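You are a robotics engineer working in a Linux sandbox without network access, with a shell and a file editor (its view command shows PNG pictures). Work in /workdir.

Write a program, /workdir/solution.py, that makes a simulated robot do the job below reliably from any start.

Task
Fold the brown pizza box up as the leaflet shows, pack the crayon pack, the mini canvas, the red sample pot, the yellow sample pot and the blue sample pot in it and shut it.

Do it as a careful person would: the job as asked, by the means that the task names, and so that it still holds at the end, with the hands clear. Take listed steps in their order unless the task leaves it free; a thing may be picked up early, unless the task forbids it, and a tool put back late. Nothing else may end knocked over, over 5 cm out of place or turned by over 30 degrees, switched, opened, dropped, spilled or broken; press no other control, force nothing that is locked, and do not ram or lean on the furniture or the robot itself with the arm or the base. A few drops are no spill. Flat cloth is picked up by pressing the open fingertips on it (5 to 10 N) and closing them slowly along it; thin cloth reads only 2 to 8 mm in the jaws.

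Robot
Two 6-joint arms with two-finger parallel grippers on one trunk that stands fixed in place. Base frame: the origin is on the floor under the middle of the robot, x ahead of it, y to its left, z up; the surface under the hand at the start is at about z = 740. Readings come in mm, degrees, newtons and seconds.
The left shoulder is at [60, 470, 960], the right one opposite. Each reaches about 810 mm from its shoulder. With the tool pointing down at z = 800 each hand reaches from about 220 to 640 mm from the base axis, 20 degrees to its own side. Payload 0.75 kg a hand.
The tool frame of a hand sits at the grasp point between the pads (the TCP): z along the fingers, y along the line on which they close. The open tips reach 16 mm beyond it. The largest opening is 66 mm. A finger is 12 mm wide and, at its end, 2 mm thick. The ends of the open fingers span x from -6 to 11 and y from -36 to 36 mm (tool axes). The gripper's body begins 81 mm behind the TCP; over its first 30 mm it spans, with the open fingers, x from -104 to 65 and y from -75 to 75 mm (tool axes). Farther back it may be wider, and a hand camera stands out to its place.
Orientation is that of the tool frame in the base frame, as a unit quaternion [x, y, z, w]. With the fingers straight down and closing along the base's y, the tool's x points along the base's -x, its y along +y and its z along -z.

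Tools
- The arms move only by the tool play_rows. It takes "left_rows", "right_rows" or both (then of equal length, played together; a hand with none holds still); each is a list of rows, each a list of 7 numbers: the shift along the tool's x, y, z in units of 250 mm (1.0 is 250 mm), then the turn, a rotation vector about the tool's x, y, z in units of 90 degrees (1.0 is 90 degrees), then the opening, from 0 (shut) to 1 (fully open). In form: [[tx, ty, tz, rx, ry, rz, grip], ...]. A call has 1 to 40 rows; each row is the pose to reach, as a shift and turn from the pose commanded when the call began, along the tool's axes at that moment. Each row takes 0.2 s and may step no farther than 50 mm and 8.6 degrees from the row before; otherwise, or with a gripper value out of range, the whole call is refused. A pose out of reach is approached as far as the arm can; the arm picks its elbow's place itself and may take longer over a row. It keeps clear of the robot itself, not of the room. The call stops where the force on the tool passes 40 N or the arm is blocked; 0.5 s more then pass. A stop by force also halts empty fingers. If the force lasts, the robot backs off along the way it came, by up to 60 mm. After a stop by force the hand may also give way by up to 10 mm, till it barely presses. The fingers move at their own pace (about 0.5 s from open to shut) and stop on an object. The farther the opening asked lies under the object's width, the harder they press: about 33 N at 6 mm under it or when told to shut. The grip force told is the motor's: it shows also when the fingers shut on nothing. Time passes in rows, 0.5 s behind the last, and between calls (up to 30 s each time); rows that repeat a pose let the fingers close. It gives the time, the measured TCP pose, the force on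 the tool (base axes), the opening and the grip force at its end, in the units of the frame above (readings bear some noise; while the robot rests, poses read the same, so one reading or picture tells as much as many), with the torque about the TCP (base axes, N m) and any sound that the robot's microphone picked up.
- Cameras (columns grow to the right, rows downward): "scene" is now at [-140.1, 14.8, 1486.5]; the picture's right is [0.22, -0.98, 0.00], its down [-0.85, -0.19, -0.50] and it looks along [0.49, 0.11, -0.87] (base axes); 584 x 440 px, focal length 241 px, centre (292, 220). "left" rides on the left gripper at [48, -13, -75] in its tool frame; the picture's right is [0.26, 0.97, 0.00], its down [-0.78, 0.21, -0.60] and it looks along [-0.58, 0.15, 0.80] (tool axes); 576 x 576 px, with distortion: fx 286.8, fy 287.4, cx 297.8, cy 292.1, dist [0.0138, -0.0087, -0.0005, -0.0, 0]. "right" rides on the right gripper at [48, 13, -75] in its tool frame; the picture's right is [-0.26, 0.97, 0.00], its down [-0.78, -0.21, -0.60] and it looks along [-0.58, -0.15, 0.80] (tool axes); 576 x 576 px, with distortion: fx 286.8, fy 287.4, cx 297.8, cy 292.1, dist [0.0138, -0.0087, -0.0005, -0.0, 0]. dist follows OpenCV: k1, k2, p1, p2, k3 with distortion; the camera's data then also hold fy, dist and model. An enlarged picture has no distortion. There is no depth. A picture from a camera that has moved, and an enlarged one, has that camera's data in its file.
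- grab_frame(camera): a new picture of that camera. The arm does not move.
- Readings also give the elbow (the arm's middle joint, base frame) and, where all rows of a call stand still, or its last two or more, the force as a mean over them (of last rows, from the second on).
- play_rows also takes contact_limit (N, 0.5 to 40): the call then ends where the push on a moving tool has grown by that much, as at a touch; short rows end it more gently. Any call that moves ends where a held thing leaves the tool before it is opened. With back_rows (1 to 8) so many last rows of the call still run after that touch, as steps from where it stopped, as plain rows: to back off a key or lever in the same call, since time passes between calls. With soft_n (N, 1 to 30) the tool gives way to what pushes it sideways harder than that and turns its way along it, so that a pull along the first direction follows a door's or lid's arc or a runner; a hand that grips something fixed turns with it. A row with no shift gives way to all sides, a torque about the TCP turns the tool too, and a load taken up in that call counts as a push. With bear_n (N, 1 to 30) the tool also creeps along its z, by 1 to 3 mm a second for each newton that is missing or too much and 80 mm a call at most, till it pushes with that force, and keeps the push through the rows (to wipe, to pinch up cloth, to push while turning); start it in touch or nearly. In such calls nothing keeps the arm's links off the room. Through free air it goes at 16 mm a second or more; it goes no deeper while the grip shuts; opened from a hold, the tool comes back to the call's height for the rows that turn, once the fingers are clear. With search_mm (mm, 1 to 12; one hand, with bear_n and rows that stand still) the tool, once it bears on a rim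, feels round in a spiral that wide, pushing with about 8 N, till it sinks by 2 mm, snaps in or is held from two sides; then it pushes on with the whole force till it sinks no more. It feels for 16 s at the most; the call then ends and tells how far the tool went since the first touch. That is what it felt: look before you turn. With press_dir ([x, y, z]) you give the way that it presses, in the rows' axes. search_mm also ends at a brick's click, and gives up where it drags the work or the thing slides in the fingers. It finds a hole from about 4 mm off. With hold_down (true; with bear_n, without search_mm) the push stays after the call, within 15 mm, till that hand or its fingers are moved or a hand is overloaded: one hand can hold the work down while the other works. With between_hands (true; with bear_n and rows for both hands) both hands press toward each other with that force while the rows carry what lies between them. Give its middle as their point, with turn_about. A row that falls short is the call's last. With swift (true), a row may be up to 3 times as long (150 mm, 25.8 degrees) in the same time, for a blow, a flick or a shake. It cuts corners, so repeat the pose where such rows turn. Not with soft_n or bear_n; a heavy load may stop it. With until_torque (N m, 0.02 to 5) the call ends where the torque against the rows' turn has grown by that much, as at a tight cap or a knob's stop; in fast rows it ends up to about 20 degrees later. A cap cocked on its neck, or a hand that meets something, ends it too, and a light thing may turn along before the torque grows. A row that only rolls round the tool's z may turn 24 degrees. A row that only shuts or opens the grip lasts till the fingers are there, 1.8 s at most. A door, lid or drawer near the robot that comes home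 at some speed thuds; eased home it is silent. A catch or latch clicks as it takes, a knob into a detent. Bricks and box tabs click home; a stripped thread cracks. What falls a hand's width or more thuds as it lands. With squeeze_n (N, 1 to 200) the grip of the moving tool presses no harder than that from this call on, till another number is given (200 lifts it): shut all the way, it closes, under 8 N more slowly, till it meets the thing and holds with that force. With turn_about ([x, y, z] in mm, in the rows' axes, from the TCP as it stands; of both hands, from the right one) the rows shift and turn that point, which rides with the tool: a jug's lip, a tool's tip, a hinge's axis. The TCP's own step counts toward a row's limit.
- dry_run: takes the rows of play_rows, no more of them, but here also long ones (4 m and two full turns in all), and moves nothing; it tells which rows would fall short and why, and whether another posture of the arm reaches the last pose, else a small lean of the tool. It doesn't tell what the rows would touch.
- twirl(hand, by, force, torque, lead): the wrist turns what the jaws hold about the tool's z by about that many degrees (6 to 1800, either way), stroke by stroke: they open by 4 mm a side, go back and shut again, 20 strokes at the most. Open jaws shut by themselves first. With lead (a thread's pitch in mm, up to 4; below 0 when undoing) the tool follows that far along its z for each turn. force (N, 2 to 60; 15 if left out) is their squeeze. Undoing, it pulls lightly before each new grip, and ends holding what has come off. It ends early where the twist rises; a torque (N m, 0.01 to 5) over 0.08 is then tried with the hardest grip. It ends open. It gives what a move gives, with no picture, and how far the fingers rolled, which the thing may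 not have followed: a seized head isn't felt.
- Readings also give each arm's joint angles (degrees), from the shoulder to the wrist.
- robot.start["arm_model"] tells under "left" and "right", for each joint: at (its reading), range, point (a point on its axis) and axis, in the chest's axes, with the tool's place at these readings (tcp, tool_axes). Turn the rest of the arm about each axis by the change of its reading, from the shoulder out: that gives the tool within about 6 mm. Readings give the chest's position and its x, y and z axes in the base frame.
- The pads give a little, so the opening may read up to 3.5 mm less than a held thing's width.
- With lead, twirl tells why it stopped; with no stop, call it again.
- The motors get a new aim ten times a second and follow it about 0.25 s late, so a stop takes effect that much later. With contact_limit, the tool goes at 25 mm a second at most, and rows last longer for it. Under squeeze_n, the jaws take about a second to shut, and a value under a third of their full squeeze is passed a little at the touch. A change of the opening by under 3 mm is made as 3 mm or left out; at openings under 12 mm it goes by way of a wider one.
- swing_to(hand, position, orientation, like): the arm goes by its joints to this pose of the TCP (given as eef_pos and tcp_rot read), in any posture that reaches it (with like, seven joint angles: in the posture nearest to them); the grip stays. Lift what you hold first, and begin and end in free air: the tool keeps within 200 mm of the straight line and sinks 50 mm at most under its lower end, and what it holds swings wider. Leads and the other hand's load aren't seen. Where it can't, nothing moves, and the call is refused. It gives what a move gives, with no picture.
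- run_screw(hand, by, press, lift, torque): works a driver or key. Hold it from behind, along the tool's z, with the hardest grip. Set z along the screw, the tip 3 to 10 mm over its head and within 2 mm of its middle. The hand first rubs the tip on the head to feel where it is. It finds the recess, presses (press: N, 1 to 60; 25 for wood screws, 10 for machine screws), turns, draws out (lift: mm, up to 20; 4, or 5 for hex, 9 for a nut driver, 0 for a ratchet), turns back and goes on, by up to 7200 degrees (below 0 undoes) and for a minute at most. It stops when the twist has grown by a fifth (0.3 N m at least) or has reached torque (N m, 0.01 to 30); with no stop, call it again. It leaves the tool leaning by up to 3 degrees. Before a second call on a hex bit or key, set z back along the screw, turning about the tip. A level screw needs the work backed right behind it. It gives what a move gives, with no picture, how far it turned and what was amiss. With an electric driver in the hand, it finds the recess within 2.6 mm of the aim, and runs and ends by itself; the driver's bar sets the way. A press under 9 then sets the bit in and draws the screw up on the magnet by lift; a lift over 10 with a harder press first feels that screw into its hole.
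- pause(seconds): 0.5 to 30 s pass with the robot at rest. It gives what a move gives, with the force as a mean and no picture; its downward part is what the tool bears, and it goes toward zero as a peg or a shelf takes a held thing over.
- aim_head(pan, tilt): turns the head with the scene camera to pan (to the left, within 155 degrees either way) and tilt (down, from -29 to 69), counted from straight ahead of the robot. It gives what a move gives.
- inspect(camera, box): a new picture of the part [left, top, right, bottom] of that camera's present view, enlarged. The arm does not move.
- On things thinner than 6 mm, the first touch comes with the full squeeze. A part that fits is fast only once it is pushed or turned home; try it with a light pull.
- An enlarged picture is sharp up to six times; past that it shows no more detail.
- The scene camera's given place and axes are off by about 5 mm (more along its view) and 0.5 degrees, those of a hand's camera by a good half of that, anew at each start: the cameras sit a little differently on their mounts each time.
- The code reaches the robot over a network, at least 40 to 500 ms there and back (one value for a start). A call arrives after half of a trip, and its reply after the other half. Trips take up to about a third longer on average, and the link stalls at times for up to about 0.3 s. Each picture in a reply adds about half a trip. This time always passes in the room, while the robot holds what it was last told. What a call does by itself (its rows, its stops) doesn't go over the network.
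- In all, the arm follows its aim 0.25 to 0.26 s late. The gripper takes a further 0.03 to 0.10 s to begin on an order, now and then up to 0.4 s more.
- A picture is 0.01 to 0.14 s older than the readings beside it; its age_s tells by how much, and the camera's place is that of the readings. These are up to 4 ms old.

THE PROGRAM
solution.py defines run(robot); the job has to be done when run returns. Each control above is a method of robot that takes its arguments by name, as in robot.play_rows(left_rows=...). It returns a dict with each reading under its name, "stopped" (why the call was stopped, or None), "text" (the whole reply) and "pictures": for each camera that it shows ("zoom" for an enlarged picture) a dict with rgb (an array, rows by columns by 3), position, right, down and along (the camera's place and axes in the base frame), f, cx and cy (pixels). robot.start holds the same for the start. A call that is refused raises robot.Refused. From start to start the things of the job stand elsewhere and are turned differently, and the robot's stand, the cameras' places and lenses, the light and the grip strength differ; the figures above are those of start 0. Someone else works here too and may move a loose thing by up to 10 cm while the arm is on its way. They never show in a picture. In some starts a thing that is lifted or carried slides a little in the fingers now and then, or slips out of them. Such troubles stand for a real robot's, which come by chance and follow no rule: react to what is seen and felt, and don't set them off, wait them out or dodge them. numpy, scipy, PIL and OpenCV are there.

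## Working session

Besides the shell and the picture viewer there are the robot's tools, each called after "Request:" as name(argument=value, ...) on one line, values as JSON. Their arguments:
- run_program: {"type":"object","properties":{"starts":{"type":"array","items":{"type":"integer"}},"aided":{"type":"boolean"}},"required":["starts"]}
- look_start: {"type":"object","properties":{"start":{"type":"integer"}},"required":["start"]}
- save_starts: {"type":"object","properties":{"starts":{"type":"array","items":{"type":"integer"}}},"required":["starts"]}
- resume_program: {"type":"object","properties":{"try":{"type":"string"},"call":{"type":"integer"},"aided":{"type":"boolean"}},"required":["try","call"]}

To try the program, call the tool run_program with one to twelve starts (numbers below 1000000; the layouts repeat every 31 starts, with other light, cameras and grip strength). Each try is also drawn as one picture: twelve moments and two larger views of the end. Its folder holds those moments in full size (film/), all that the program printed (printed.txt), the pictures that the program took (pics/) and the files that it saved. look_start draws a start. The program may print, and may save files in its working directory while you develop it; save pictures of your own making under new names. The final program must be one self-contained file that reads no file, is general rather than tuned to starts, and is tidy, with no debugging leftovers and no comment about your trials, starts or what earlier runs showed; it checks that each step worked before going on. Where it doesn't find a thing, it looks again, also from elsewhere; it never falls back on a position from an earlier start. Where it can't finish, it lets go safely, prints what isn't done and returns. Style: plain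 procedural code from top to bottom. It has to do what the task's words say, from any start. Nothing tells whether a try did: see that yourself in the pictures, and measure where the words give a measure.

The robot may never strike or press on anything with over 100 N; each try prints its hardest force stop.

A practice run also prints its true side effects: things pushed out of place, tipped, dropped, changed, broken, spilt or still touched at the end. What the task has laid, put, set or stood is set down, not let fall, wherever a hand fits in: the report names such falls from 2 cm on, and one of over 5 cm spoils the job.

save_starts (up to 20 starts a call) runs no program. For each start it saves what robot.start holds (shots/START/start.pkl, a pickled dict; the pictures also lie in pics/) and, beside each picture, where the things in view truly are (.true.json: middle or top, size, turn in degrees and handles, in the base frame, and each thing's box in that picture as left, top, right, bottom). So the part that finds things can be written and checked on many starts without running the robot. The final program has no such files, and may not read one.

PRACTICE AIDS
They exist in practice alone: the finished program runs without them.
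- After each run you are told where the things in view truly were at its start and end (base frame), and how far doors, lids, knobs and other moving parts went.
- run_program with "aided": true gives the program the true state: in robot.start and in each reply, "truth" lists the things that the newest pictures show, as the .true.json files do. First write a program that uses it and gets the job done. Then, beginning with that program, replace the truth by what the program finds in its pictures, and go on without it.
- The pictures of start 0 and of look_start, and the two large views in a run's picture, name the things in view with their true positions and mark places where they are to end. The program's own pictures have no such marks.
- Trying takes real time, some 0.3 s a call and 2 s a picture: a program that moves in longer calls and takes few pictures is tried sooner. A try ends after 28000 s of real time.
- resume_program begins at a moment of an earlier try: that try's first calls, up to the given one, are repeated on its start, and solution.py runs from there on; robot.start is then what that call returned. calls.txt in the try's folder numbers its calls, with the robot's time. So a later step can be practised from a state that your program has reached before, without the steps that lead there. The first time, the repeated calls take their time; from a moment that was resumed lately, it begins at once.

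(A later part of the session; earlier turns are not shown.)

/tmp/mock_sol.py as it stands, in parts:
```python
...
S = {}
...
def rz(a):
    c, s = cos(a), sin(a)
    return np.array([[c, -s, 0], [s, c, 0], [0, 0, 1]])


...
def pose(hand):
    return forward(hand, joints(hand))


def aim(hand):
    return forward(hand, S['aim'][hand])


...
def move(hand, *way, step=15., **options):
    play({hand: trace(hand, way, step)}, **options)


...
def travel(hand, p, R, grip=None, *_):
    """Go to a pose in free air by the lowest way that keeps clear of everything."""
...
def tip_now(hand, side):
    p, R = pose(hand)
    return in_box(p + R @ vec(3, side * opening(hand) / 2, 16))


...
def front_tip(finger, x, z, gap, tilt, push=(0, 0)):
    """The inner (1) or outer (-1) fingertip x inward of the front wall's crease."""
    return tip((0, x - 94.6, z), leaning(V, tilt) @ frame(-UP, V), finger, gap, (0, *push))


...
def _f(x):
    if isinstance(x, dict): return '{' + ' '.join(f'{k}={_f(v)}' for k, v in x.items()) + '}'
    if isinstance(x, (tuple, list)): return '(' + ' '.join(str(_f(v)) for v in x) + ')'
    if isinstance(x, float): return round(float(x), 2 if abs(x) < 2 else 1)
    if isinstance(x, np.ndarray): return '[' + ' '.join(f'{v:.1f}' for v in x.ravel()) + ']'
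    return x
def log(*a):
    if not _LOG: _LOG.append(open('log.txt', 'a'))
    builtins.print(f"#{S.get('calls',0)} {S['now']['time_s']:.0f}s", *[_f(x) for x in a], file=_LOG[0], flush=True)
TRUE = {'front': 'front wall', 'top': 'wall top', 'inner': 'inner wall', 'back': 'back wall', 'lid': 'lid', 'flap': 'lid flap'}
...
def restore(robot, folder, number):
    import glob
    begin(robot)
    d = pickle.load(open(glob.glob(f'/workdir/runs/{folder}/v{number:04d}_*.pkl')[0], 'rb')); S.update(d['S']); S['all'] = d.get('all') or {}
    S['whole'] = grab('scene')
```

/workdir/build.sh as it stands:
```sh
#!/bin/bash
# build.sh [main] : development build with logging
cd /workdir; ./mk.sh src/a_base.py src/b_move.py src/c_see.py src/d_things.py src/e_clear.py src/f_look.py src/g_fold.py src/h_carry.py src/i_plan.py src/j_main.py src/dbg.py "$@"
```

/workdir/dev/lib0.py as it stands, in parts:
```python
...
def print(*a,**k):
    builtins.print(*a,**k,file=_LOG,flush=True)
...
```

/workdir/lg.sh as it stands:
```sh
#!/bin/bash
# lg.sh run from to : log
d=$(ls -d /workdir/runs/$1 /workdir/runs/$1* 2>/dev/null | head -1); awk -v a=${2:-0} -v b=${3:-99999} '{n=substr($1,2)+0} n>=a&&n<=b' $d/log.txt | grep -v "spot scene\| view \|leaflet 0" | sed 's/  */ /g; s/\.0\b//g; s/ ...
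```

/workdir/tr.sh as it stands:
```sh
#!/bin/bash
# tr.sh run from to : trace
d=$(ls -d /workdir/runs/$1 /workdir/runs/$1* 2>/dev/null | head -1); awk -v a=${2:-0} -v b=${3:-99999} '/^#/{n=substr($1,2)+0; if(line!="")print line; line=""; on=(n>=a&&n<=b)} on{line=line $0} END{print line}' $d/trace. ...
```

```bash
cd /workdir; ./lg.sh 089_start105 280 400; ./tr.sh 089_start105 305 375
```

```text
#283 637s feel 10.5 [-5 1.2] [-1.7 1.3] [-0.8 1.3] [-0.2 1.4] [0.9 1.3] [1.3 1.4]
#289 648s see [389.2 82 1.9] 0.98 [1.2 -5 -0.1] {front=(6.4 8.2)}
#292 655s see [388.5 82.6 1.8] 0.99 [1.5 -4.4 -0.2]
#293 659s pin l err [-0.1 -1.2 1.9] tipz 0.98 F [0 -1.3 21.6] g 0
#294 659s see [390.3 80.6 1.9] 0.99 [1.3 -5.4 -0.1]
#305 679s see [390.3 80.8 1.9] 0.98 [1.3 -5.2 -0.1] {front=(44.7 43.4)}
#306 679s plan roll [390.3 80.8 1.9] (far wing [390 -45 0] 11) least 11
#306 679s STEP roll
#307 679s see [390.2 80.9 1.9] 0.99 [1.2 -5.1 -0.1]
#331 728s see [390.3 80.9 1.9] 0.76 [1.3 -5.1 -0.1] {front=(44.8 52.2) top=(87.7 38.7) inner=(91.9 64.8)}
#333 728s see [390.2 80.9 1.9] 0.81 [1.2 -5.1 -0.1] {front=(52.3 52.2) top=(54.2 38.7) inner=(45.4 64.8)}
#334 728s plan roll [390.2 80.9 1.9] (far wing [390 -45 0] 11) least 11
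#334 728s STEP roll
#335 728s see [390.3 80.9 1.9] 0.99 [1.3 -5.1 -0.1] {top=(54.1 38.7) inner=(45.8 64.7)}
#354 775s STOP stopped in row 8 (right hand): the arm was blocked; the commanded pose is now the measured one
#356 777s HITCH roll stopped in row 8 (right hand): the arm was blocked; the commanded pose is now the measured one
#359 783s see [384.3 79 -0.9] 0.99 [1.3 -5 -0.9] {front=(49.7 51.4) top=(54.8 24.2) inner=(33.1 64.5)}
#360 783s plan roll [384.3 79 -0.9] (far wing [380 -45 -4] 11) least 11
#360 783s STEP roll
#365 798s see [384.3 78.9 -0.9] 0.99 [1.3 -5.1 -0.9] {top=(54.4 24.2) inner=(33.7 64.5)}
#366 802s pin l err [1.3 -0.4 2.1] tipz 1.12 F [-1.1 3.3 24.4] g 0
#367 802s see [385.4 77.3 -0.9] 0.99 [1.4 -4.7 -0.9] {top=(53.8 24.2) inner=(34.3 64.5)}
#386 837s STOP stopped in row 7 (right hand): the arm was blocked; the commanded pose is now the measured one
#388 839s HITCH roll stopped in row 7 (right hand): the arm was blocked; the commanded pose is now the measured one
#391 845s see [380.1 75.8 -2.9] 0.98 [1.1 -5.2 -0.9] {front=(49.6 51.6) top=(54.1 22.3) inner=(32.4 64.5)}
#392 845s plan roll [380.1 75.8 -2.9] (roll [365 -35 -4] 68) least 10
#397 868s spot right mini canvas 0.86 [286.8 -197.4] 90.7
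#400 875s take mini canvas right height -0.55 width 50.4 tilt 24 off 0 to [634 -195.9 90]
#308 travel r tip [4.2 -206.2 113.9] err [1.2 -1.2 1.8] F [1.3 -0 -0.4] g 39.5 pin 20
#309 roll_front r tip [1.1 -201.2 46.8] err [-1.9 -1.3 -0.4] F [-1.3 -1 -1.1] g 39.5 pin 19
#310 roll_front {front=53.9} r tip [4 -170.9 67.4] err [1 -1 2.2] F [1.4 0.9 -1] g 39.5 pin 19
#311 roll_front {front=70.7} r tip [1.3 -141.6 81] err [-1.7 -1.7 -0.1] F [-3 -1.5 0.2] g 39.5 pin 20
#312 roll_front {front=84.6 top=3.8 inner=3.2} r tip [2 -116.2 86.8] err [-1 -1.3 0.7] F [-3 -1.7 -0.4] g 39.5 pin 20
#313 roll_front {front=90.5 top=7.4 inner=6.5 far fe=90.7} r tip [0.5 -101.1 83.1] err [-2.5 -1.2 -0.1] F [-1.6 -2.2 0.1] g 39.5 pin 20
#314 roll_front {top=13.8 inner=12.4 near fe=102 far fe=100.5} r tip [-0.1 -93.8 74.1] err [-3.1 -1.9 -1.1] F [-2.1 -2.9 0.6] g 39.5 pin 21
#315 roll_front {top=26.7 near fe=108.8 far fe=106.5} r tip [0.5 -88.8 64.4] err [-2.5 0.2 0.2] F [-0.5 -0.3 1.1] g 39.5 pin 19
#316 roll_front {top=52.8 near fe=101.4 far fe=100.2} r tip [0.8 -89.1 51.1] err [-2.2 -1 -2.6] F [0.8 1.1 3] g 37.2 pin 20
#317 roll_front {top=62.4 inner=14.5 far fe=102.8} r tip [1.3 -86.5 47.4] err [-1.7 0.5 0.7] F [-2 -1.9 6] g 35 pin 19
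#318 roll_front {top=64.4 inner=17.1} r tip [1.7 -85 46.7] err [-1.3 1.2 4.3] F [-0.3 -0.6 7.2] g 32.8 pin 18
#319 roll_front {inner=23.9 near fe=104.4} r tip [4.4 -81.8 42.5] err [1.4 -2.7 2.9] F [0.3 -2.2 4.7] g 49.8 pin 21
#320 roll_front {top=43 inner=56.6 near fe=102.1 far side=86} r tip [7 -74.7 38.3] err [4 0.4 9.8] F [-0.2 -3.1 5.5] g 52.9 pin 22
#321 roll_front {front=87.9 top=68.2 inner=66.6 near fe=89.4 far fe=89.4} r tip [1.1 -78.2 16.3] err [-1.9 -0.9 -2.6] F [3 4 0.8] g 48.2 pin 21
#322 roll_front {inner=80.4} r tip [-0.2 -81.7 9] err [-3.2 -0.7 -3.1] F [-3.9 -3.4 -0.6] g 36.7 pin 21
#323 roll_front {inner=91.5} r tip [-0.1 -85.8 4.3] err [-3.1 -1.7 -2.7] F [-2 -0.6 -1] g 28.3 pin 19
#324 roll_front {inner=100.3 far side=88.1} r tip [0.1 -87.8 6.7] err [-2.9 -0.2 -0.3] F [-3.9 -2.7 -1] g 18.5 pin 21
#325 roll_front {inner=109.1} r tip [0.6 -91.5 8.5] err [-2.4 -0.9 0.5] F [-3.4 -3.4 -2.1] g 10.4 pin 20
#326 roll_front {front=90 inner=111.7 yaw=3} r tip [0.7 -91.5 8.8] err [-2.3 -0.9 0.8] F [1.1 2.6 0.3] g 5.6 pin 20
#327 roll_front r tip [0.4 -91.5 6.1] err [-2.6 0.6 -0.9] F [-1.5 -0.1 8.6] g 5 pin 19
#328 roll_front {top=60.7 inner=106.5 yaw=2} r tip [0.7 -92.4 14.9] err [-2.3 -0.3 0.9] F [1.7 3.1 -0.3] g 24.9 pin 19
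#329 roll_front {front=52.2 top=38.7 inner=64.8 near side=87.4} r tip [2.6 -92.6 101] err [-0.4 -0.5 1] F [4 4.6 0.9] g 24.9 pin 20
#336 travel r tip [3.6 -150.7 115.4] err [0.6 -0.8 1.6] F [0.8 1.6 -1.2] g 66.1 pin 21
#337 roll_front r tip [2.5 -151.8 66.5] err [-0.5 -1.9 1.7] F [-1.1 -1.2 0] g 66.1 pin 21
#338 roll_front r tip [4.5 -111 64.1] err [1.5 -1.1 1.3] F [-0.3 1 -0.9] g 66.1 pin 20
#339 roll_front {front=81.1} r tip [4.6 -76.3 63.7] err [1.6 -2.4 0.9] F [2.2 0.7 0] g 66.1 pin 21
#340 roll_front {front=77} r tip [4.4 -90 55.9] err [1.4 -1.8 2.1] F [1 0.6 -0.5] g 38.6 pin 20
#341 roll_front {top=41.3 inner=69.6} r tip [1.4 -95 46.1] err [-1.6 -3.2 -3.2] F [2.7 2.1 4.1] g 25.2 pin 19
#342 roll_front {top=37.9 inner=78.7} r tip [1.5 -93.9 44.8] err [-1.5 -1.9 -1.2] F [2.4 1.8 4.1] g 23 pin 20
#343 roll_front r tip [2.1 -89.4 39.9] err [-0.9 -3.1 -2.5] F [1.6 -0.7 1.5] g 33.3 pin 21
#344 roll_front {front=71 top=41.3 inner=73.6} r tip [0.3 -83.1 36.5] err [-2.7 -4 -3.2] F [-1.9 -1 1.3] g 50.7 pin 21
#345 roll_front {front=59.1 top=36.4 inner=64.8} r tip [0.4 -78.8 23.8] err [-2.6 -3.8 -4.8] F [-3.3 -4.6 -1.4] g 54 pin 20
#346 roll_front {front=63.1} r tip [1 -80.5 13.1] err [-2 -3.2 -5.9] F [5 3.5 -0.6] g 48.2 pin 19
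#347 roll_front {front=69.2 top=8.8 inner=96.3} r tip [2.1 -84.7 12] err [-0.9 -3.7 -0.1] F [-2.7 -4.5 -0.4] g 42 pin 21
#348 roll_front {front=71.5} r tip [2.3 -86.7 9.6] err [-0.7 -2.6 2.6] F [-5.8 -7.7 0.7] g 41.7 pin 20
#349 roll_front {top=11.5 inner=98.4} r tip [2.4 -87.6 9.1] err [-0.6 -0 2.1] F [3.9 4.5 3.5] g 41.7 pin 19
#350 roll_front {front=67.9} r tip [2.4 -89.4 8.7] err [-0.6 1.2 0.7] F [2.5 4.6 -2.8] g 41.7 pin 21
#351 roll_front r tip [2.4 -89.5 8.7] err [-0.6 1.1 0.7] F [1 3 -4] g 41.7 pin 21
#352 roll_front {front=65.8 top=14.9} r tip [2.4 -90.9 7.7] err [-0.6 1.2 0.7] F [5.9 8.2 11.1] g 41.7 pin 17
#353 roll_front {x=388 y=85 tilt=1 z=742} r tip [0.5 -92.3 9.8] err [-2.5 -0.2 -4.2] F [2.7 3.6 -5.8] g 41.7 pin 20
#354 roll_front {front=54.6 top=17.7 back=11.4 x=385 y=81 yaw=0 tilt=11 z=760}
#355 swin roll_front {z=759} r tip [-7.2 -95.8 44.2] err [-0 -0 -0.1] F [1 0.7 -6.6] g 41.7 pin 28
#357 lift_off {front=52.1 top=24.2 inner=64.6 back=0.2 x=384 y=83 tilt=0 z=741} r tip [-7.5 -96 126] err [-0.3 -0.2 1.8] F [-4 -6.3 -1.4] g 53.8 pin 20
#358 lift_off {x=383 y=84} l tip [-3.3 51.7 83.1] err [-1.2 0.1 2] F [-3.1 1.8 -1.1] g 0
#361 lift_off r tip [3.3 -93.6 139.1] err [-0.1 0.6 5.1] F [-4.2 -5.3 -1.7] g 65.8
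#362 travel r tip [-85.5 -530.1 236.2] err [0.8 0.2 2.2] F [0.2 -0.3 -1.2] g 65.8
#363 lift_off l tip [1.1 52.7 137.5] err [-0.3 0 2] F [0.6 -0.9 -0.7] g 0
#364 travel l tip [3.2 53.8 71.1] err [0.2 1.8 1.1] F [0.6 -0.9 -0.3] g 0
#366 pin {x=384 y=82} l tip [4.3 51.5 1.1] err [1.3 -0.5 2.1] F [-1.1 3.3 24.4] g 0
#368 travel r tip [1.1 -150.5 116.7] err [-1.9 -0.7 2.9] F [-0.8 -1.9 0.1] g 65.8 pin 22
#369 roll_front r tip [1.2 -151.9 63.9] err [-1.8 -2.1 -0.8] F [-2.6 -1.1 -0.7] g 65.8 pin 21
#370 roll_front r tip [2.4 -110.2 64.1] err [-0.6 -0.4 1.3] F [0.9 -1.3 -1] g 65.8 pin 22
#371 roll_front {front=81.4} r tip [3.4 -75.7 63] err [0.4 -1.8 0.2] F [-2.5 -2 0] g 65.8 pin 21
#372 roll_front {front=77.7} r tip [4.9 -89.5 55.2] err [1.9 -1.3 1.4] F [1.1 0.4 -1.7] g 38.1 pin 22
#373 roll_front {top=37.2 inner=74.1} r tip [3.7 -94.5 45.9] err [0.7 -2.7 -3.4] F [0.4 0.1 3.9] g 24.9 pin 21
#374 roll_front {front=79.8 inner=81.6} r tip [3.5 -93.4 43.4] err [0.5 -1.4 -2.5] F [1.9 4.3 6.5] g 23.2 pin 21
#375 roll_front {front=77.6} r tip [3 -89.4 38.8] err [-0 -3.2 -3.6] F [-0.7 -0.6 1.8] g 33.3 pin 22
```

```bash
cd /workdir; ./lg.sh 089_start118 380 620; ./tr.sh 089_start118 410 470
```

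```text
#384 1008s see [397.4 -58.7 -11.3] 0.96 [-2.6 5.3 0.7]
#385 1013s pin r err [2 0.5 3.5] tipz 2.6 F [3.9 3.8 28.4] g 0
#386 1013s see [397.8 -57.9 -11.3] 0.97 [-3.2 5.1 0.7]
#390 1025s feel 11.5 [-4.5 2] [-3.1 2.3] [-3 2.2]
#394 1030s see [397.4 -57.1 -10.7] 0.94 [-2.6 4.9 0.3] {far wing=(2.1 1.9)}
#395 1030s plan far wing [397.4 -57.1 -10.7] least 5
#395 1030s STEP far wing
#396 1030s see [397.3 -57.1 -10.7] 0.97 [-2.7 4.9 0.3]
#401 1050s feel 13.5 [-4.2 2.2] [-3.4 2.3] [-3.2 2.2] [-2.9 2]
#405 1056s see [396.9 -56.3 -9.9] 0.94 [-3.1 4.7 0.1] {far wing=(33 33.2)}
#413 1078s see [397 -56.4 -9.9] 0.98 [-3 4.6 0.1] {far wing=(96.5 96.3)}
#414 1078s plan near wing [397 -56.4 -9.9] least 3
#414 1078s STEP near wing
#419 1098s see [396.1 -57.8 -9.8] 0.96 [-2.9 5.2 0.2]
#420 1104s pin r err [1.6 -0 3.4] tipz 2.4 F [0.8 1.1 24.6] g 0
#421 1104s see [396.7 -56.9 -9.9] 0.98 [-2.3 5.1 0.1]
#426 1116s feel 11.5 [-5.8 0.9] [0.4 1.5] [1.2 1.2] [1.7 1.3]
#430 1122s see [395.4 -58.1 -10.6] 0.95 [-2.6 3.9 0.4] {near wing=(0 0.2)}
#431 1122s plan near wing [395.4 -58.1 -10.6] least 4
#431 1122s STEP near wing
#432 1122s see [395.4 -58.1 -10.6] 0.96 [-2.6 3.9 0.4]
#438 1142s feel 13.5 [-6.1 1.3] [1 1.9] [2.6 1.9] [4.7 2.3] [6.4 2]
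#442 1148s see [392 -58.3 -13.3] 0.95 [-3 3.7 0.7] {near wing=(0.16 0.2)}
#443 1148s plan near wing [392 -58.3 -13.3] least 9
#443 1148s STEP near wing
#444 1148s see [391.9 -58.3 -13.3] 0.95 [-3.1 3.7 0.7]
#448 1165s feel 11 [-6.1 0.9] [0.8 2.1] [1 1.6]
#452 1171s see [391.3 -58.4 -13.6] 0.95 [-2.7 3.6 0.4] {near wing=(0 0.2)}
#453 1171s plan near wing [391.3 -58.4 -13.6] (near wing [380 -80 -16] 11) least 5
#460 1202s see [391.3 -57.1 -13.7] 0.93 [-2.7 4.9 0.3]
#463 1210s see [383.8 -76.6 -15.1] 0.94 [-2.2 4.4 0.9]
#465 1214s see [381 -80 -15.5] 0.91 [-2 5 0.5]
#467 1218s see [380.7 -80.3 -15.4] 0.95 [-2.3 4.7 0.6]
#467 1218s dragged {right=(0 -15) left=(0 230)} [391.3 -57.1 -13.7] [380 -80 -16] [380.7 -80.3 -15.4]
#468 1218s plan near wing [380.7 -80.3 -15.4] least 4
#468 1218s STEP near wing
#473 1239s see [380.8 -80.3 -15.4] 0.95 [-2.2 4.7 0.6]
#474 1244s pin r err [1.7 0.4 3.4] tipz 2.4 F [1.6 2 27.3] g 0
#475 1244s see [381.3 -79.7 -15.4] 0.94 [-2.7 4.3 0.6]
#481 1259s feel 13 [-5.6 1.3] [1 2.4] [2.5 2.3] [4.2 2.5] [5.1 2.4]
#485 1264s see [379.3 -80.9 -17.1] 0.95 [-2.7 3.1 0.9] {near wing=(0 0.2)}
#486 1264s plan near wing [379.3 -80.9 -17.1] least 5
#486 1264s STEP near wing
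#487 1264s see [379.2 -80.8 -17.1] 0.95 [-2.8 3.2 0.9]
#491 1282s feel 15 [-5.3 1.3] [1.2 2.6] [14.1 4.8]
#495 1288s see [379 -81 -17.1] 0.96 [-3 3 0.9] {near wing=(0 0.2)}
#496 1288s plan near wing [379 -81 -17.1] least 5
#496 1288s STEP near wing
#497 1288s see [378.8 -81.2 -17.1] 0.95 [-3.2 3.8 0.9]
#502 1307s feel 17 [-5.9 1.4] [1.1 2.3] [4.4 2.6] [20 5.8]
#506 1313s see [377.4 -80.7 -18.6] 0.95 [-2.6 3.3 0.4] {near wing=(0 0.3)}
#507 1313s plan near wing [377.4 -80.7 -18.6] least 1
#507 1313s STEP near wing
#508 1313s see [377.6 -79.9 -18.5] 0.96 [-2.4 4.1 0.5]
#512 1330s feel 10 [-6.7 1.3] [1.1 2.2] [1.4 1.7]
#516 1336s see [377.1 -80.3 -18.7] 0.95 [-2.9 3.7 0.3] {near wing=(-0.05 0.2)}
#517 1336s plan near wing [377.1 -80.3 -18.7] (near wing [385 -60 -16] 12) least 12
#524 1367s see [377.2 -79.4 -18.7] 0.95 [-2.8 4.6 0.3]
#527 1374s see [383.9 -61.7 -17] 0.96 [-3.1 5.3 1]
#529 1378s see [384.1 -61.4 -16.9] 0.96 [-2.9 4.6 0.1]
#529 1378s dragged {right=(0 -15) left=(0 230)} [377.2 -79.4 -18.7] [385 -60 -16] [384.1 -61.4 -16.9]
#530 1378s plan near wing [384.1 -61.4 -16.9] least 10
#530 1378s STEP near wing
#535 1397s see [384.1 -61.3 -16.9] 0.98 [-2.9 4.7 0.1]
#536 1402s pin r err [1.5 0.9 3.3] tipz 2.3 F [2.9 3.9 27.5] g 0
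#537 1402s see [384.9 -60.3 -16.9] 0.98 [-2.1 4.7 0.1]
#541 1413s feel 12 [-5.9 1.2] [0.7 2.6] [1.1 2.5]
#545 1419s see [383.9 -61.8 -17.2] 0.96 [-3.1 4.2 0.8] {near wing=(0 0.2)}
#546 1419s plan near wing [383.9 -61.8 -17.2] least 9
#546 1419s STEP near wing
#547 1419s see [383.8 -62.2 -17.2] 0.94 [-3.2 3.8 0.8]
#551 1436s feel 14 [-6.8 1.3] [1.8 2.9] [14.2 5.4]
#555 1442s see [383.7 -62.2 -17.2] 0.97 [-3.3 3.8 0.8] {near wing=(0.18 0.2)}
#556 1442s plan near wing [383.7 -62.2 -17.2] least 9
#556 1442s STEP near wing
#557 1442s see [383.6 -62.4 -17.2] 0.94 [-2.4 3.6 0.8]
#562 1462s feel 16 [-5.8 1.1] [1.2 2.3] [4.5 3] [18.4 6.2]
#566 1467s see [382.8 -62 -18.3] 0.95 [-3.2 4 0.7] {near wing=(0 0.2)}
#567 1467s plan near wing [382.8 -62 -18.3] least 7
#567 1467s STEP near wing
#568 1467s see [382.7 -62.1 -18.3] 0.95 [-2.3 3.9 0.7]
#572 1484s feel 10 [-6.3 1] [1 1.3] [1.1 1.5]
#576 1489s see [382.6 -61.9 -18.4] 0.96 [-2.4 4.1 0.6] {near wing=(0.22 0.2)}
#577 1489s plan near wing [382.6 -61.9 -18.4] (near wing [395 -60 -12] 10) least 10
#584 1520s see [382.3 -61.9 -18.4] 0.97 [-2.7 4.1 0.6]
#587 1528s see [387.4 -56.3 -15.3] 0.95 [-2.6 4.7 0.7]
#589 1532s see [390.5 -58.1 -13.4] 0.96 [-2.5 4.9 0.6]
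#591 1536s see [391.7 -59 -12.9] 0.95 [-2.3 5 0.1]
#593 1540s see [391.6 -59.1 -12.9] 0.95 [-2.4 4.9 0.1]
#593 1540s dragged {right=(0 -15) left=(0 230)} [382.3 -61.9 -18.4] [395 -60 -12] [391.6 -59.1 -12.9]
#594 1540s plan near wing [391.6 -59.1 -12.9] (near wing [395 -60 -12] 10) least 10
#594 1540s STEP near wing
#599 1558s see [391.6 -59.1 -12.9] 0.96 [-2.4 4.9 0.1]
#600 1564s pin r err [1.1 1.1 3.5] tipz 2.5 F [0.9 2.7 27.3] g 0
#601 1564s see [392.1 -58.2 -12.9] 0.95 [-2.9 4.8 0.1]
#606 1576s feel 12 [-6.7 1.2] [0.5 2] [2.2 1.2] [2.6 1.6]
#610 1582s see [391.2 -60.1 -13.8] 0.96 [-2.8 3.9 0.2] {near wing=(0 0.2)}
#610 1582s GAVE UP the lid's near wing does not stand
#411 fold {far wing=96.3} l tip [83.7 278.3 107.9] err [-0.8 0.5 -1] F [-0.9 -0.1 -0.3] g 65.9 pin 26
#415 lift_off l tip [83.3 279.7 133.7] err [-0.4 1.3 -1.5] F [-0.2 0.5 -0.3] g 65.9 pin 26
#416 travel l tip [-211.6 588.6 234.9] err [-0.2 -0.3 0.9] F [1.3 0.6 0] g 65.9 pin 25
#417 lift_off {x=399 y=-63} r tip [-6.3 163.9 81.2] err [-0.7 0 -1.2] F [1.7 4.4 -1.2] g 0
#418 travel r tip [23.8 164.4 74.4] err [1.1 0.7 4.4] F [0.8 1.8 0.1] g 0
#420 pin {y=-62} r tip [24.4 164 2.4] err [1.7 0.3 3.4] F [0.6 1.2 24.6] g 0
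#422 travel l tip [-103.9 213.1 75.8] err [-0.6 0.9 1.6] F [-0.6 0.3 -0.3] g 65.9 pin 25
#423 lift_by_edge l tip [-104.6 213.3 5] err [-1.3 1.1 1.9] F [-4.9 3.4 9.3] g 65.9 pin 25
#424 lift_by_edge l tip [-98.4 216.4 5.9] err [6.2 3.1 0.9] F [-2.7 -0.2 0.3] g 65.9 pin 25
#425 lift_by_edge {yaw=-11} l tip [-97.6 216.9 5.5] err [0.8 0.5 -0.4] F [-10.2 0.2 -0.1] g 65.9 pin 25
#426 lift_by_edge l tip [-97.1 217.7 5.6] err [0.5 0.8 0.1] F [-10.7 0.3 -0.1] g 65.9 pin 24
#427 lift_by_edge {x=398} l tip [-72.8 223.3 40.4] err [2.2 5.6 -3.4] F [-2.1 0.6 0.8] g 65.9 pin 25
#428 lift_by_edge l tip [-97.3 223.4 80] err [0.5 0.1 -0.4] F [2.2 -2.2 -0.1] g 65.9 pin 25
#433 travel l tip [-105 212.4 74.8] err [-1.8 0.2 0.7] F [-0.4 0.3 0.8] g 65.9 pin 25
#434 lift_by_edge l tip [-104.9 212.8 5.3] err [-1.6 0.6 2.2] F [-3.7 4 7.3] g 65.9 pin 24
#435 lift_by_edge l tip [-97.8 215.3 6.3] err [7 2.5 1] F [-5.4 -1.3 -0.8] g 65.9 pin 25
#436 lift_by_edge {yaw=-12} l tip [-96.2 217.1 6.3] err [1.6 1.8 -0.1] F [-12.4 1.2 0.1] g 65.9 pin 26
#437 lift_by_edge {x=397} l tip [-94 218.8 6.7] err [2.2 1.6 0.5] F [-11.1 1.5 0] g 65.9 pin 24
#438 lift_by_edge {x=396 yaw=-13} l tip [-92.4 220.4 6.4] err [1.7 1.6 -0.3] F [-9.9 0.4 -0.1] g 65.9 pin 25
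#439 lift_by_edge {x=395 yaw=-14} l tip [-67.9 226.4 40.5] err [2.4 6 -4.1] F [-1.1 0.7 -0.2] g 65.9 pin 26
#440 lift_by_edge l tip [-92.7 226.7 80.3] err [0.2 0.3 -0.1] F [1 -0.8 -1.2] g 65.9 pin 25
#445 travel l tip [-104.1 211.9 75.1] err [-0.9 -0.3 0.9] F [-0.6 -0.8 0.1] g 65.9 pin 25
#446 lift_by_edge l tip [-104.8 212.7 5] err [-1.6 0.5 1.9] F [-1.1 1.6 6.9] g 65.9 pin 25
#447 lift_by_edge l tip [-98 215.1 6.7] err [6.9 2.3 1.6] F [-2.6 -0.8 0.3] g 65.9 pin 26
#448 lift_by_edge l tip [-97.8 216.4 6.1] err [0.2 1.3 -0.6] F [-10.4 1.1 0] g 65.9 pin 24
#449 lift_by_edge {x=394} l tip [-73.7 221.5 42.3] err [2 5.1 -1.9] F [-1.7 0.8 0.4] g 65.9 pin 26
#450 lift_by_edge l tip [-98.9 221 82.2] err [-0.2 -0.5 -0.2] F [3.3 -1.1 -0.5] g 65.9 pin 25
#454 lift_off l tip [-101.2 220.5 134.2] err [-1.6 -0.1 -0.1] F [1.5 0.4 0.6] g 65.9 pin 26
#455 travel l tip [-246.1 576.5 233.8] err [-2 -0.6 -0.2] F [-1.4 0.3 -0.4] g 65.9 pin 25
#456 lift_off r tip [24.4 164.7 84.1] err [0.7 0.1 1.5] F [2.2 5.8 -1.9] g 0
#457 travel r tip [-6.7 -404.4 234.5] err [-0.5 0.1 0.5] F [-1.3 -0.3 -1] g 65.9
#458 travel r tip [1.3 -12.2 72.7] err [-0.3 0.2 2.7] F [1.6 2.2 -0.5] g 0
#459 travel l tip [2.1 229.8 73.4] err [-0.4 1.4 3.4] F [-4.9 2.6 -0.3] g 0
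#461 drag r tip [1.4 -13 2.4] err [-0.2 -0.5 1.4] F [-2.2 -1.7 9.2] g 0 l tip [1.5 229.3 1.7] err [-1 0.9 0.7] F [-2.7 1.6 7.3] g 0
#462 drag {x=386 y=-81 yaw=-16} r tip [-4.1 -38.7 2.5] err [0.7 -0.9 0] F [3.1 5.8 10.6] g 0 l tip [4.3 206.8 1.9] err [-1.1 2.5 0.2] F [-1.1 3.8 6.6] g 0
#464 drag {x=384 y=-85} r tip [-3.7 -23.2 2.4] err [0.6 -0.8 0] F [2.3 2.6 5.6] g 0 l tip [1.1 223.4 2] err [-1.2 0.1 0.4] F [-0 0.8 8] g 0
#465 insp observe {x=383}
#466 drag r tip [-1.1 -19.6 72.7] err [0.6 -0.4 0.3] F [1 1.7 -0.9] g 0 l tip [0.9 227.1 71.7] err [-0.4 -0.3 -0.3] F [4.1 -2.2 0.2] g 0
#469 lift_off l tip [0.8 228.4 133] err [-0.4 0.8 -1] F [1.2 0.3 -0.4] g 0
#470 travel l tip [-259.3 592.7 234.9] err [-1.6 -0.5 0.9] F [-1.5 -1.4 -1.7] g 65.9
```

```bash
cd /workdir; cat > /tmp/feel.py <<'E'
import glob,re,sys,numpy as np,collections
rows=collections.defaultdict(list)
for d in sorted(glob.glob('/workdir/runs/08[5-9]_*')+glob.glob('/workdir/runs/09*_*')):
    if len(sys.argv)>1 and d.split('/')[-1][:3]<sys.argv[1]: continue
    try: L=open(d+'/log.txt').read().split('\n')
    except: continue
    step=None;n=0
    for i,l in enumerate(L):
        m=re.search(r'STEP (.*)',l)
        if m:
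            n=n+1 if m.group(1)==step else 0
            step=m.group(1)
        if ' feel ' in l:
            firm=float(l.split()[3]); P=np.array([[float(x) for x in p.split()] for p in re.findall(r'\[([^\]]*)\]',l)])
            for l2 in L[i+1:i+8]:
                m=re.search(re.escape(step)+r'=\(([-\d.]+) ([-\d.]+)\)',l2)
                if m: rows[step].append((d[-12:].split('/')[-1],n,firm,P,float(m.group(2))));break
for s,R in rows.items():
    first=[r for r in R if r[1]==0]
    print(s,len(first),'first ok',sum(r[4]>6 for r in first),'all',len(R),sum(r[4]>6 for r in R))
    ok=np.array([(r[3][0,1],r[3][-1,1]-r[3][0,1],r[3][-1,0]) for r in R if r[4]>6]); print('   ok z0,dz,x mean',ok.mean(0).round(1),'sd',ok.std(0).round(1),'max',ok.max(0).round(1))
    for r in R:
        if r[4]<=6 and '118' not in r[0]: print('    ',r[0],r[1],r[2],' '.join(f'{a:.1f}/{b:.1f}' for a,b in r[3]),r[4])
E
python3 /tmp/feel.py
```

```text
far side 51 first ok 50 all 55 53
   ok z0,dz,x mean [ 2.1  0.1 -0.4] sd [0.8 0.2 1.2] max [4.9 0.6 4.1]
     086_start87 0 12.0 -3.2/2.6 3.1/2.7 8.0/2.5 0.0
     086_start87 1 14.0 -4.1/2.9 3.3/2.5 8.7/2.5 0.0
near side 53 first ok 46 all 64 54
   ok z0,dz,x mean [1.1 0.  0.3] sd [1.3 0.3 1.5] max [3.8 0.5 6.4]
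     086_start87 0 12.5 -5.3/1.2 2.8/1.2 3.3/1.4 0.0
     086_start87 1 14.5 -5.5/1.5 2.8/1.5 3.7/1.4 5.3/1.4 0.0
     086_start87 2 16.5 -5.7/1.2 3.0/1.6 5.1/1.4 0.0
     086_start87 3 10.0 -6.1/1.4 2.2/1.6 3.0/1.4 3.1/1.3 4.7
     086_start90 0 12.5 -5.2/0.3 -0.2/0.0 0.0/0.2 1.8
     086_start91 0 12.5 -3.6/1.9 -0.8/2.0 -0.3/2.0 3.7
     087_start91 0 12.5 -5.8/1.9 -0.9/1.8 -0.5/1.8 3.6
     088_start91 0 12.5 -5.0/1.7 -1.2/1.9 -0.4/1.9 -0.0/1.9 2.3
     089_start91 0 12.5 -5.1/1.9 -1.1/1.9 0.8/1.8 2.0/1.9 2.5/1.9 2.6
front 52 first ok 42 all 67 53
   ok z0,dz,x mean [1.  0.  1.7] sd [0.6 0.2 2.4] max [2.5 0.5 6.8]
     085_start40 0 11.5 -5.1/0.4 -2.2/0.3 -1.7/0.4 0.4
     085_start40 1 13.5 -4.7/0.3 -2.1/0.3 -0.6/0.1 -0.5/0.1 0.0
     085_start40 2 15.5 -5.2/0.3 -0.6/0.5 5.8/0.3 11.8/0.2 16.9/0.5 25.7/0.4 0.0
     086_start79 0 11.0 -6.6/0.5 -0.3/0.6 1.8/0.5 4.3/0.4 6.4/0.6 0.3
     087_start43 0 11.0 -5.5/1.0 -1.5/1.0 -0.9/0.8 -0.3/1.0 0.1
     087_start49 0 11.0 -5.9/0.5 -1.6/0.7 -0.6/0.7 0.1/0.5 1.2/0.5 1.5/0.3 4.9
     087_start68 0 11.0 -6.4/0.5 -2.3/0.5 -1.5/0.4 -1.3/0.4 0.0
     087_start90 0 11.0 -3.3/0.5 0.3/0.6 2.4/0.8 3.0/0.8 0.2
     087_start90 1 8.5 -4.0/0.6 -0.6/0.7 -0.5/0.8 2.3
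     088_start90 0 11.0 -4.4/0.4 -0.3/0.4 0.3/0.6 3.1
     089_start105 0 11.0 -5.3/1.4 -1.2/1.4 0.8/1.4 3.2/1.2 4.4/1.3 6.4/1.2 0.2
     089_start105 1 8.5 -6.3/1.3 -1.8/1.4 -1.5/1.4 0.1
     089_start36 0 11.0 -5.2/0.4 -2.7/0.4 -0.8/0.3 -0.2/0.4 0.6/0.4 2.2/0.5 2.4
     089_start99 0 11.0 -5.9/1.0 -2.6/1.0 -2.0/1.0 4.2
far wing 48 first ok 46 all 52 47
   ok z0,dz,x mean [ 2.   0.1 -0.7] sd [0.8 0.3 1.3] max [4.5 0.5 2.5]
     087_start51 0 11.5 -5.2/4.1 -2.0/4.3 -1.5/5.3 0.8
     087_start51 1 13.5 -5.9/5.5 6.4/5.0 0.2
     087_start51 2 15.5 -5.8/5.1 7.0/4.9 0.2
     087_start51 3 17.5 -4.8/3.1 -1.1/4.6 0.1/7.6 0.8/8.6 2.0/9.7 3.2/13.2 4.4
near wing 46 first ok 32 all 81 48
   ok z0,dz,x mean [0.7 0.1 1.5] sd [0.8 0.3 2.4] max [2.6 1.4 7.1]
     085_start31 0 11.5 -5.3/3.0 -1.3/3.3 -0.6/3.0 -0.2/3.2 5.5
     085_start33 0 11.5 -4.9/1.4 -0.8/1.6 -0.3/1.7 4.8
     086_start76 0 13.0 -6.0/-3.7 -3.2/-4.5 -3.0/-5.4 1.1
     086_start76 1 15.0 -6.2/-4.1 -3.7/-4.4 -3.5/-4.4 -3.3/-4.4 -3.3/-4.4 -2.8/-4.5 1.6
     086_start76 2 17.0 -5.4/-3.3 -4.2/-3.5 -4.1/-3.5 -4.1/-3.6 -3.9/-3.6 -3.7/-3.6 1.6
     086_start76 3 10.0 -6.7/-4.0 -5.1/-4.8 -5.1/-5.0 -4.9/-4.9 -4.8/-5.0 -4.7/-4.8 1.2
     086_start91 0 13.0 -5.5/1.2 -1.1/1.5 0.0/1.5 0.6/1.3 0.2
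     086_start91 1 15.0 -6.3/1.3 -0.8/1.6 1.0/1.9 2.6/1.7 4.3/2.0 5.1/1.4 2.3
     087_start49 0 13.0 -4.6/1.0 -0.1/1.1 1.9/1.1 3.6/1.2 5.2/1.2 0.4
     087_start49 1 10.5 -6.8/1.4 -0.4/2.1 0.1/1.6 0.4
     087_start50 0 13.0 -5.9/1.3 -0.0/1.9 2.2/2.0 4.0/2.1 5.6/1.8 0.8
     087_start50 1 10.5 -5.5/0.9 -0.8/1.7 -0.4/1.8 4.1
     087_start90 0 13.0 -6.4/-3.3 -2.9/-2.5 -2.7/-2.6 1.6
     088_start38 0 11.5 -5.6/0.2 -1.2/0.1 -0.4/0.2 -0.2/0.2 2.4
     088_start91 0 11.5 -6.9/1.2 -1.6/1.5 -0.9/1.4 -0.6/1.3 0.2
     088_start91 1 13.5 -5.8/1.3 -1.0/1.4 0.2/1.6 1.3/1.4 2.2/1.6 3.8/1.3 0.4
     088_start91 2 15.5 -5.7/1.2 -0.6/1.7 0.7/1.7 1.5/1.6 3.0/1.9 3.7/1.6 3.4
     089_start111 0 11.5 -6.8/1.0 -1.9/1.7 -1.3/1.5 3.7
     089_start122 0 11.5 -6.4/0.9 -1.1/1.6 -0.4/1.6 1.0/1.3 1.9/1.0 2.3/1.0 3.3
     089_start91 0 11.5 -5.6/1.2 -1.1/1.5 -0.6/1.3 4.9
     089_start99 0 11.5 -7.1/0.3 0.0/0.4 1.0/0.1 1.7/-0.1 1.9/-0.1 3.4
flap 46 first ok 46 all 46 46
   ok z0,dz,x mean [ 0.4  0.1 -1.3] sd [0.8 0.2 0.8] max [2.8 0.4 0.6]
```

```bash
cd /workdir; for r in 089_start100 089_start103 089_start110 089_start122; do n=$(grep "STEP roll" runs/$r/log.txt | head -1 | sed 's/#\([0-9]*\).*/\1/'); echo $r; ./tr.sh $r $((n+6)) $((n+24)) | sed 's/roll_front //; s/r tip.*err/err/; s/ pin.*//'; grep -m2 "click" runs/$r/log.txt | cut -c1-100; done
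```

```text
089_start100
#272 {front=84.6 top=3.5 inner=3 y=67} err [0.7 -2.4 -0.3] F [-0.9 -0.9 -0.3] g 40.5
#273 {front=90.5 top=8.8 inner=7.8} err [-1.1 0.5 -0] F [1.8 0.3 -1.8] g 40.3
#274 {top=14.6 inner=13.2 near fe=99.5 far fe=98.7} err [-1 -0.8 0.3] F [-2.2 -4 1] g 40.5
#275 {top=29 near fe=104.6 far fe=103.5} err [-0.7 1.1 0.8] F [1.5 0.6 2.2] g 40.7
#276 {top=52.6 near fe=95.7 far fe=95.7} err [-1.2 -1 -2.3] F [1.2 1.8 3.3] g 38.5
#277 {top=75.1 far side=86.8} err [-1 -1.3 -1.6] F [-0.4 0.8 3.3] g 36.1
#278 {front=87.2 top=90.3 far side=90} err [-1 -1.8 -1.9] F [-0.5 0.8 3.3] g 33.7
#279 {front=90.5 top=87.9 inner=7.6 near fe=92.4 far fe=92.2} err [-0.9 -3.3 -2.5] F [0.2 -1 0.5] g 49.9
#280 {top=100.5 inner=11.6} err [-1 -2.2 -1.7] F [-2.2 -3 0.5] g 53.2
#281 {inner=28 near fe=90 far fe=90} err [-1.4 -0.8 -1.7] F [1.6 2.3 1.9] g 47.5
#282 {inner=45.7} err [-1.8 -0.9 -2.7] F [-1.2 -0.5 0] g 36.5
#283 {inner=55.9} err [-2.2 -0.7 -3.5] F [-2.7 -3.3 -0.9] g 29.5
#284 {top=81.9 inner=88.1}
#286 swin {inner=84.7} err [-1.4 -0.3 -1.8] F [2.8 5.6 -1.1] g 17.8
#287 {top=76 inner=97.8} err [-1 0.3 -2.9] F [1.7 4 0] g 11.4
#288 {top=73 inner=107.2 x=399 y=68} err [-0.8 -2.1 -2.9] F [-0.3 -0.1 0] g 5.7
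#289 {top=84.3 inner=96.2} err [-1 -0.6 -3.9] F [4 5.7 13.4] g 5.3
#290 {y=67} err [-1.4 -1.9 -2.5] F [-1.4 -2.7 -2] g 25.3

#295 642s   >> heard: click, click
089_start103
#300 {front=86.3 top=3.3} err [-0.5 -0.7 0.4] F [-1.6 -2.1 -0.8] g 39.8
#301 {front=90.6 top=9.2 inner=8.1} err [-2.4 0.2 0.1] F [-1.3 -0.3 0.2] g 39.8
#302 {top=16.5 inner=13.6 far fe=94.6} err [-1.7 -0.5 0.4] F [0.2 -1.3 0.8] g 40.3
#303 {top=32.3 near fe=97.9 far fe=98.1} err [-0.8 0.9 0.4] F [0.9 -1.5 1.5] g 39.8
#304 {front=87.6 top=63.6 inner=11.2 near fe=93 far fe=91.4} err [-1.4 0.7 -3.2] F [-1.5 0.7 2.1] g 38
#305 {top=81.4 far side=87.9} err [-1.1 0.2 -3.1] F [1.9 1.3 2] g 35.6
#306 {top=90.2} err [-0.9 0.5 -1] F [1.1 1.1 0.7] g 33.3
#307 {front=89.9 top=87.9 inner=7.8} err [-0.9 -2.5 -2.6] F [-0.7 -1.5 2] g 50.4
#308 {top=99.6 inner=10.9 far side=90} err [-1.6 -0.8 -1.1] F [-1.4 0.4 0.9] g 53.8
#309 {top=102.4 inner=25.9} err [-1 -0 -0.5] F [0 2 1] g 47.3
#310 {inner=43.7 near fe=90.1} err [-2.3 -0.6 -0.2] F [-0.4 1.6 1.4] g 36.9
#311 {inner=55.3} err [-2.6 -1 -1.9] F [0.4 2.9 -0.2] g 29.6
#312 {top=95.6 inner=68.7} err [-2.7 1.1 -1.7] F [2 4 0.5] g 19.5
#313 {top=73.7 inner=102.6} err [-1.8 -0.7 -1.3] F [-0.4 1 -0.4] g 9.9
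#316 {inner=106.9 x=370} err [-1.5 -1.9 -1.4] F [-1.6 -1.3 0.1] g 5.7
#317 {top=85 inner=95.5} err [-1.3 -0.8 -1.7] F [0.8 0.6 9.1] g 5.5
#318 err [-1.2 -0.2 -1.5] F [1.2 0.8 -1.5] g 25.2

#323 715s   >> heard: click, click
089_start110
#271 {front=84.9 top=3.5 inner=3} err [0.7 -1.3 0] F [1.1 1 -1.4] g 39.8
#272 {front=90.5 top=8.3 inner=7.4} err [-0.4 0.1 -0.7] F [-3.1 -2.8 -1.1] g 39.8
#273 {top=16.2 inner=13.2 near fe=95.1 far fe=96.8} err [-0.3 0.1 -0.7] F [-2.2 -3.5 2.2] g 40.2
#274 {top=29.5 near side=83.9 near fe=98.7 far fe=101} err [-0.2 0.6 -0.2] F [3.1 0.1 1.2] g 40.2
#275 {top=51.9 near fe=95 far fe=94.1} err [-1.1 0.1 -1.7] F [-0.3 1.3 2.9] g 37.8
#276 {front=86.1 top=75.3 inner=15.4 near side=87 near fe=90.1 far fe=90.1} err [-1.5 -0.9 -2.3] F [0.2 -0 4] g 35.1
#277 {top=90.2 near side=89.6} err [-1.4 -0.9 -3] F [1.5 0.4 2.8] g 32.4
#278 {front=90.5 top=87 inner=10.8} err [-1.7 -1.1 -4.7] F [2.6 0.1 0.4] g 49.9
#279 {top=99.5 inner=13.6} err [-1 -2 -3.4] F [-0.4 -0.3 1.1] g 53.4
#280 {top=102.2 inner=27.3} err [-0.8 0.1 -1.9] F [0.5 1.2 0.9] g 47.6
#281 {inner=44.6} err [-2.6 0.2 -2.9] F [1 1.8 0.3] g 36.7
#282 {inner=55.8} err [-3.5 -0.7 -3.5] F [-1.6 0.7 -0.3] g 29.2
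#283 {top=77.7 inner=94.9} err [-1.7 -1.5 -1.9] F [-3.1 -3.2 -1.4] g 17.9
#286 {top=75.5 inner=98.7} err [-1.5 0.4 -2.5] F [-0.7 1.2 -1.1] g 10.9
#287 {inner=106.4} err [-1 -1.5 -2.5] F [-1.6 -2.3 1.1] g 5.5
#288 {top=85.1 inner=95.5} err [-1.4 -0.2 -2.7] F [4.6 5.5 12.4] g 5.1
#289 {y=27 yaw=0} err [-1.8 0 1.1] F [-2.1 -1.6 -0.4] g 25.4

#294 710s   >> heard: click, click
089_start122
#369 {front=85.3 top=3.5 inner=3} err [-0.8 -1.5 -0.9] F [0.6 -0.5 -1] g 40.3
#370 {front=90.6 top=9.2 inner=8.1} err [-0.6 0.5 -1.1] F [-0.1 -1.1 -0.9] g 40.3
#371 {top=16.5 inner=13.3 near fe=99.3 far fe=101.5} err [-1.9 -0.6 -1.9] F [-1.1 -2.3 1.5] g 40.5
#372 {top=27 near fe=102.4 far fe=105} err [-1 -0.5 0.8] F [-0.5 -1.9 2.4] g 40.7
#373 {top=52.4 near fe=97.5 far fe=98.4} err [-1.7 -0.6 -2.3] F [1 -0.6 2.8] g 38.5
#374 {top=72.2 inner=10.9 far fe=94.9} err [-1.6 -0.5 -1.3] F [-0.1 1.2 2.5] g 35.9
#375 {front=87.3 top=90 near fe=94.9 far side=89.5 far fe=91.8} err [-1.7 -2.1 -2.4] F [-0.1 0 3.1] g 33.4
#376 {front=90.5 top=87.7 inner=7.9 near fe=91.2} err [-1.2 -3.2 -3.4] F [-0.5 -1.5 1.4] g 50.4
#377 {top=100.5 inner=11.4} err [-1.2 -2.3 -2.4] F [-1.5 -1.4 2.6] g 53.7
#378 {inner=27.8} err [-1.1 -0.8 -2.3] F [0.1 0.9 0.2] g 47.7
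#379 {inner=44.9} err [-1.7 -0.8 -2.7] F [0.7 1.1 0.8] g 36.7
#380 {inner=56.8} err [-1.8 -1.4 -3.4] F [-0.3 1.8 -2.1] g 29
#381 {top=95.5 inner=68.9 far fe=89.6} err [-2.3 1.2 -2.8] F [-0 2.4 0.7] g 19.6
#382 {top=77.5 inner=95.3} err [-2.2 0.8 -2.8] F [2.2 3.6 0.3] g 12.1
#383 {top=75.2 inner=105.1} err [-1.9 -2.3 -2.8] F [-3.2 -2.2 -0.1] g 5.7
#384 {top=84.8 inner=95.7 y=-15} err [-3.3 -1.9 -5.4] F [0.7 1.2 6.1] g 7
#385 err [-2.3 -2.8 -1] F [-0 -0.6 -1.1] g 24.6
#386 err [-0.9 -1.8 -0.3] F [-1.1 -0.5 -0.9] g 24.6

#390 908s   >> heard: click, click
```

```bash
cd /workdir; ls runs/089_start105/v03[0-3]*; cat > /tmp/exp_roll.py <<'E'

def TT(tag=''):
    T = S['all']; g = lambda n: T['box ' + TRUE[n]]['now']
    p, R = pose('right'); a, A = aim('right'); Q = rz(S['box']['yaw'])
    i, o = tip_now('right', 1), tip_now('right', -1)
    builtins.print(tag, 'fr %.1f top %.1f in %.1f | ears %.0f %.0f sides %.1f %.1f' % tuple(g(n) for n in ('front', 'top', 'inner', 'near front ear', 'far front ear', 'near side', 'far side')),
        '| inner (%.1f %.1f) outer (%.1f %.1f)' % (i[1] + 94.6, i[2], o[1] + 94.6, o[2]), 'F', _f((np.array(S['now']['right_ft_force']) @ Q)[1:]), S['now'].get('heard') or '')
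def do_marks(marks, shift=0., first=True):
    way = [front_tip(1, m[0] + shift, *m[1:]) for m in marks]
    if first: travel('right', *way[0])
    for m, point in list(zip(marks, way))[first:]:
        move('right', point, step=6 if m[1] < 100 else 15, squeeze_n=200); TT('%-32s' % (m,))
HEAD = [(-95, 125, 40, 40), (-90, 60, 40, 40), (-60, 78, 40, 40), (-30, 94, 40, 40), (-5, 99, 40, 40), (10, 96, 40, 40, (2, -1)),
                 (18, 88, 40, 40, (2, -3)), (21, 77, 40, 40, (1, -3)), (21, 66, 38, 40, (0, -5)), (21, 58, 35, 40, (0, -5)), (21, 53, 33, 40, (0, -5))]
TAIL = [(36, 54, 50, 35, (0, -3)), (44, 40, 54, 25, (0, -3)), (40, 25, 47, 15, (0, -3)), (32, 14, 37, 6, (0, -3)), (25, 7, 29, 0, (0, -3)),
              (16, 7, 18, 0, (0, -1)), (9, 8, 10, 0), (5.5, 8, 3, 0), (5.5, 7, 6, 0, (0, -15)), (15, 14, 25, 0), (15, 100, 25, 0)]
E
cat > /tmp/exp1.py <<'E'
def run(robot):
    restore(robot, '089_start105', 307)
    do_marks(HEAD + TAIL)
E
./build.sh /tmp/exp_roll.py /tmp/exp1.py
```

```text
runs/089_start105/v0304_zoom.pkl
runs/089_start105/v0305_right.pkl
runs/089_start105/v0306_zoom.pkl
runs/089_start105/v0307_zoom.pkl
runs/089_start105/v0330_zoom.pkl
runs/089_start105/v0331_right.pkl
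runs/089_start105/v0332_zoom.pkl
runs/089_start105/v0333_right.pkl
runs/089_start105/v0334_zoom.pkl
runs/089_start105/v0335_zoom.pkl
```

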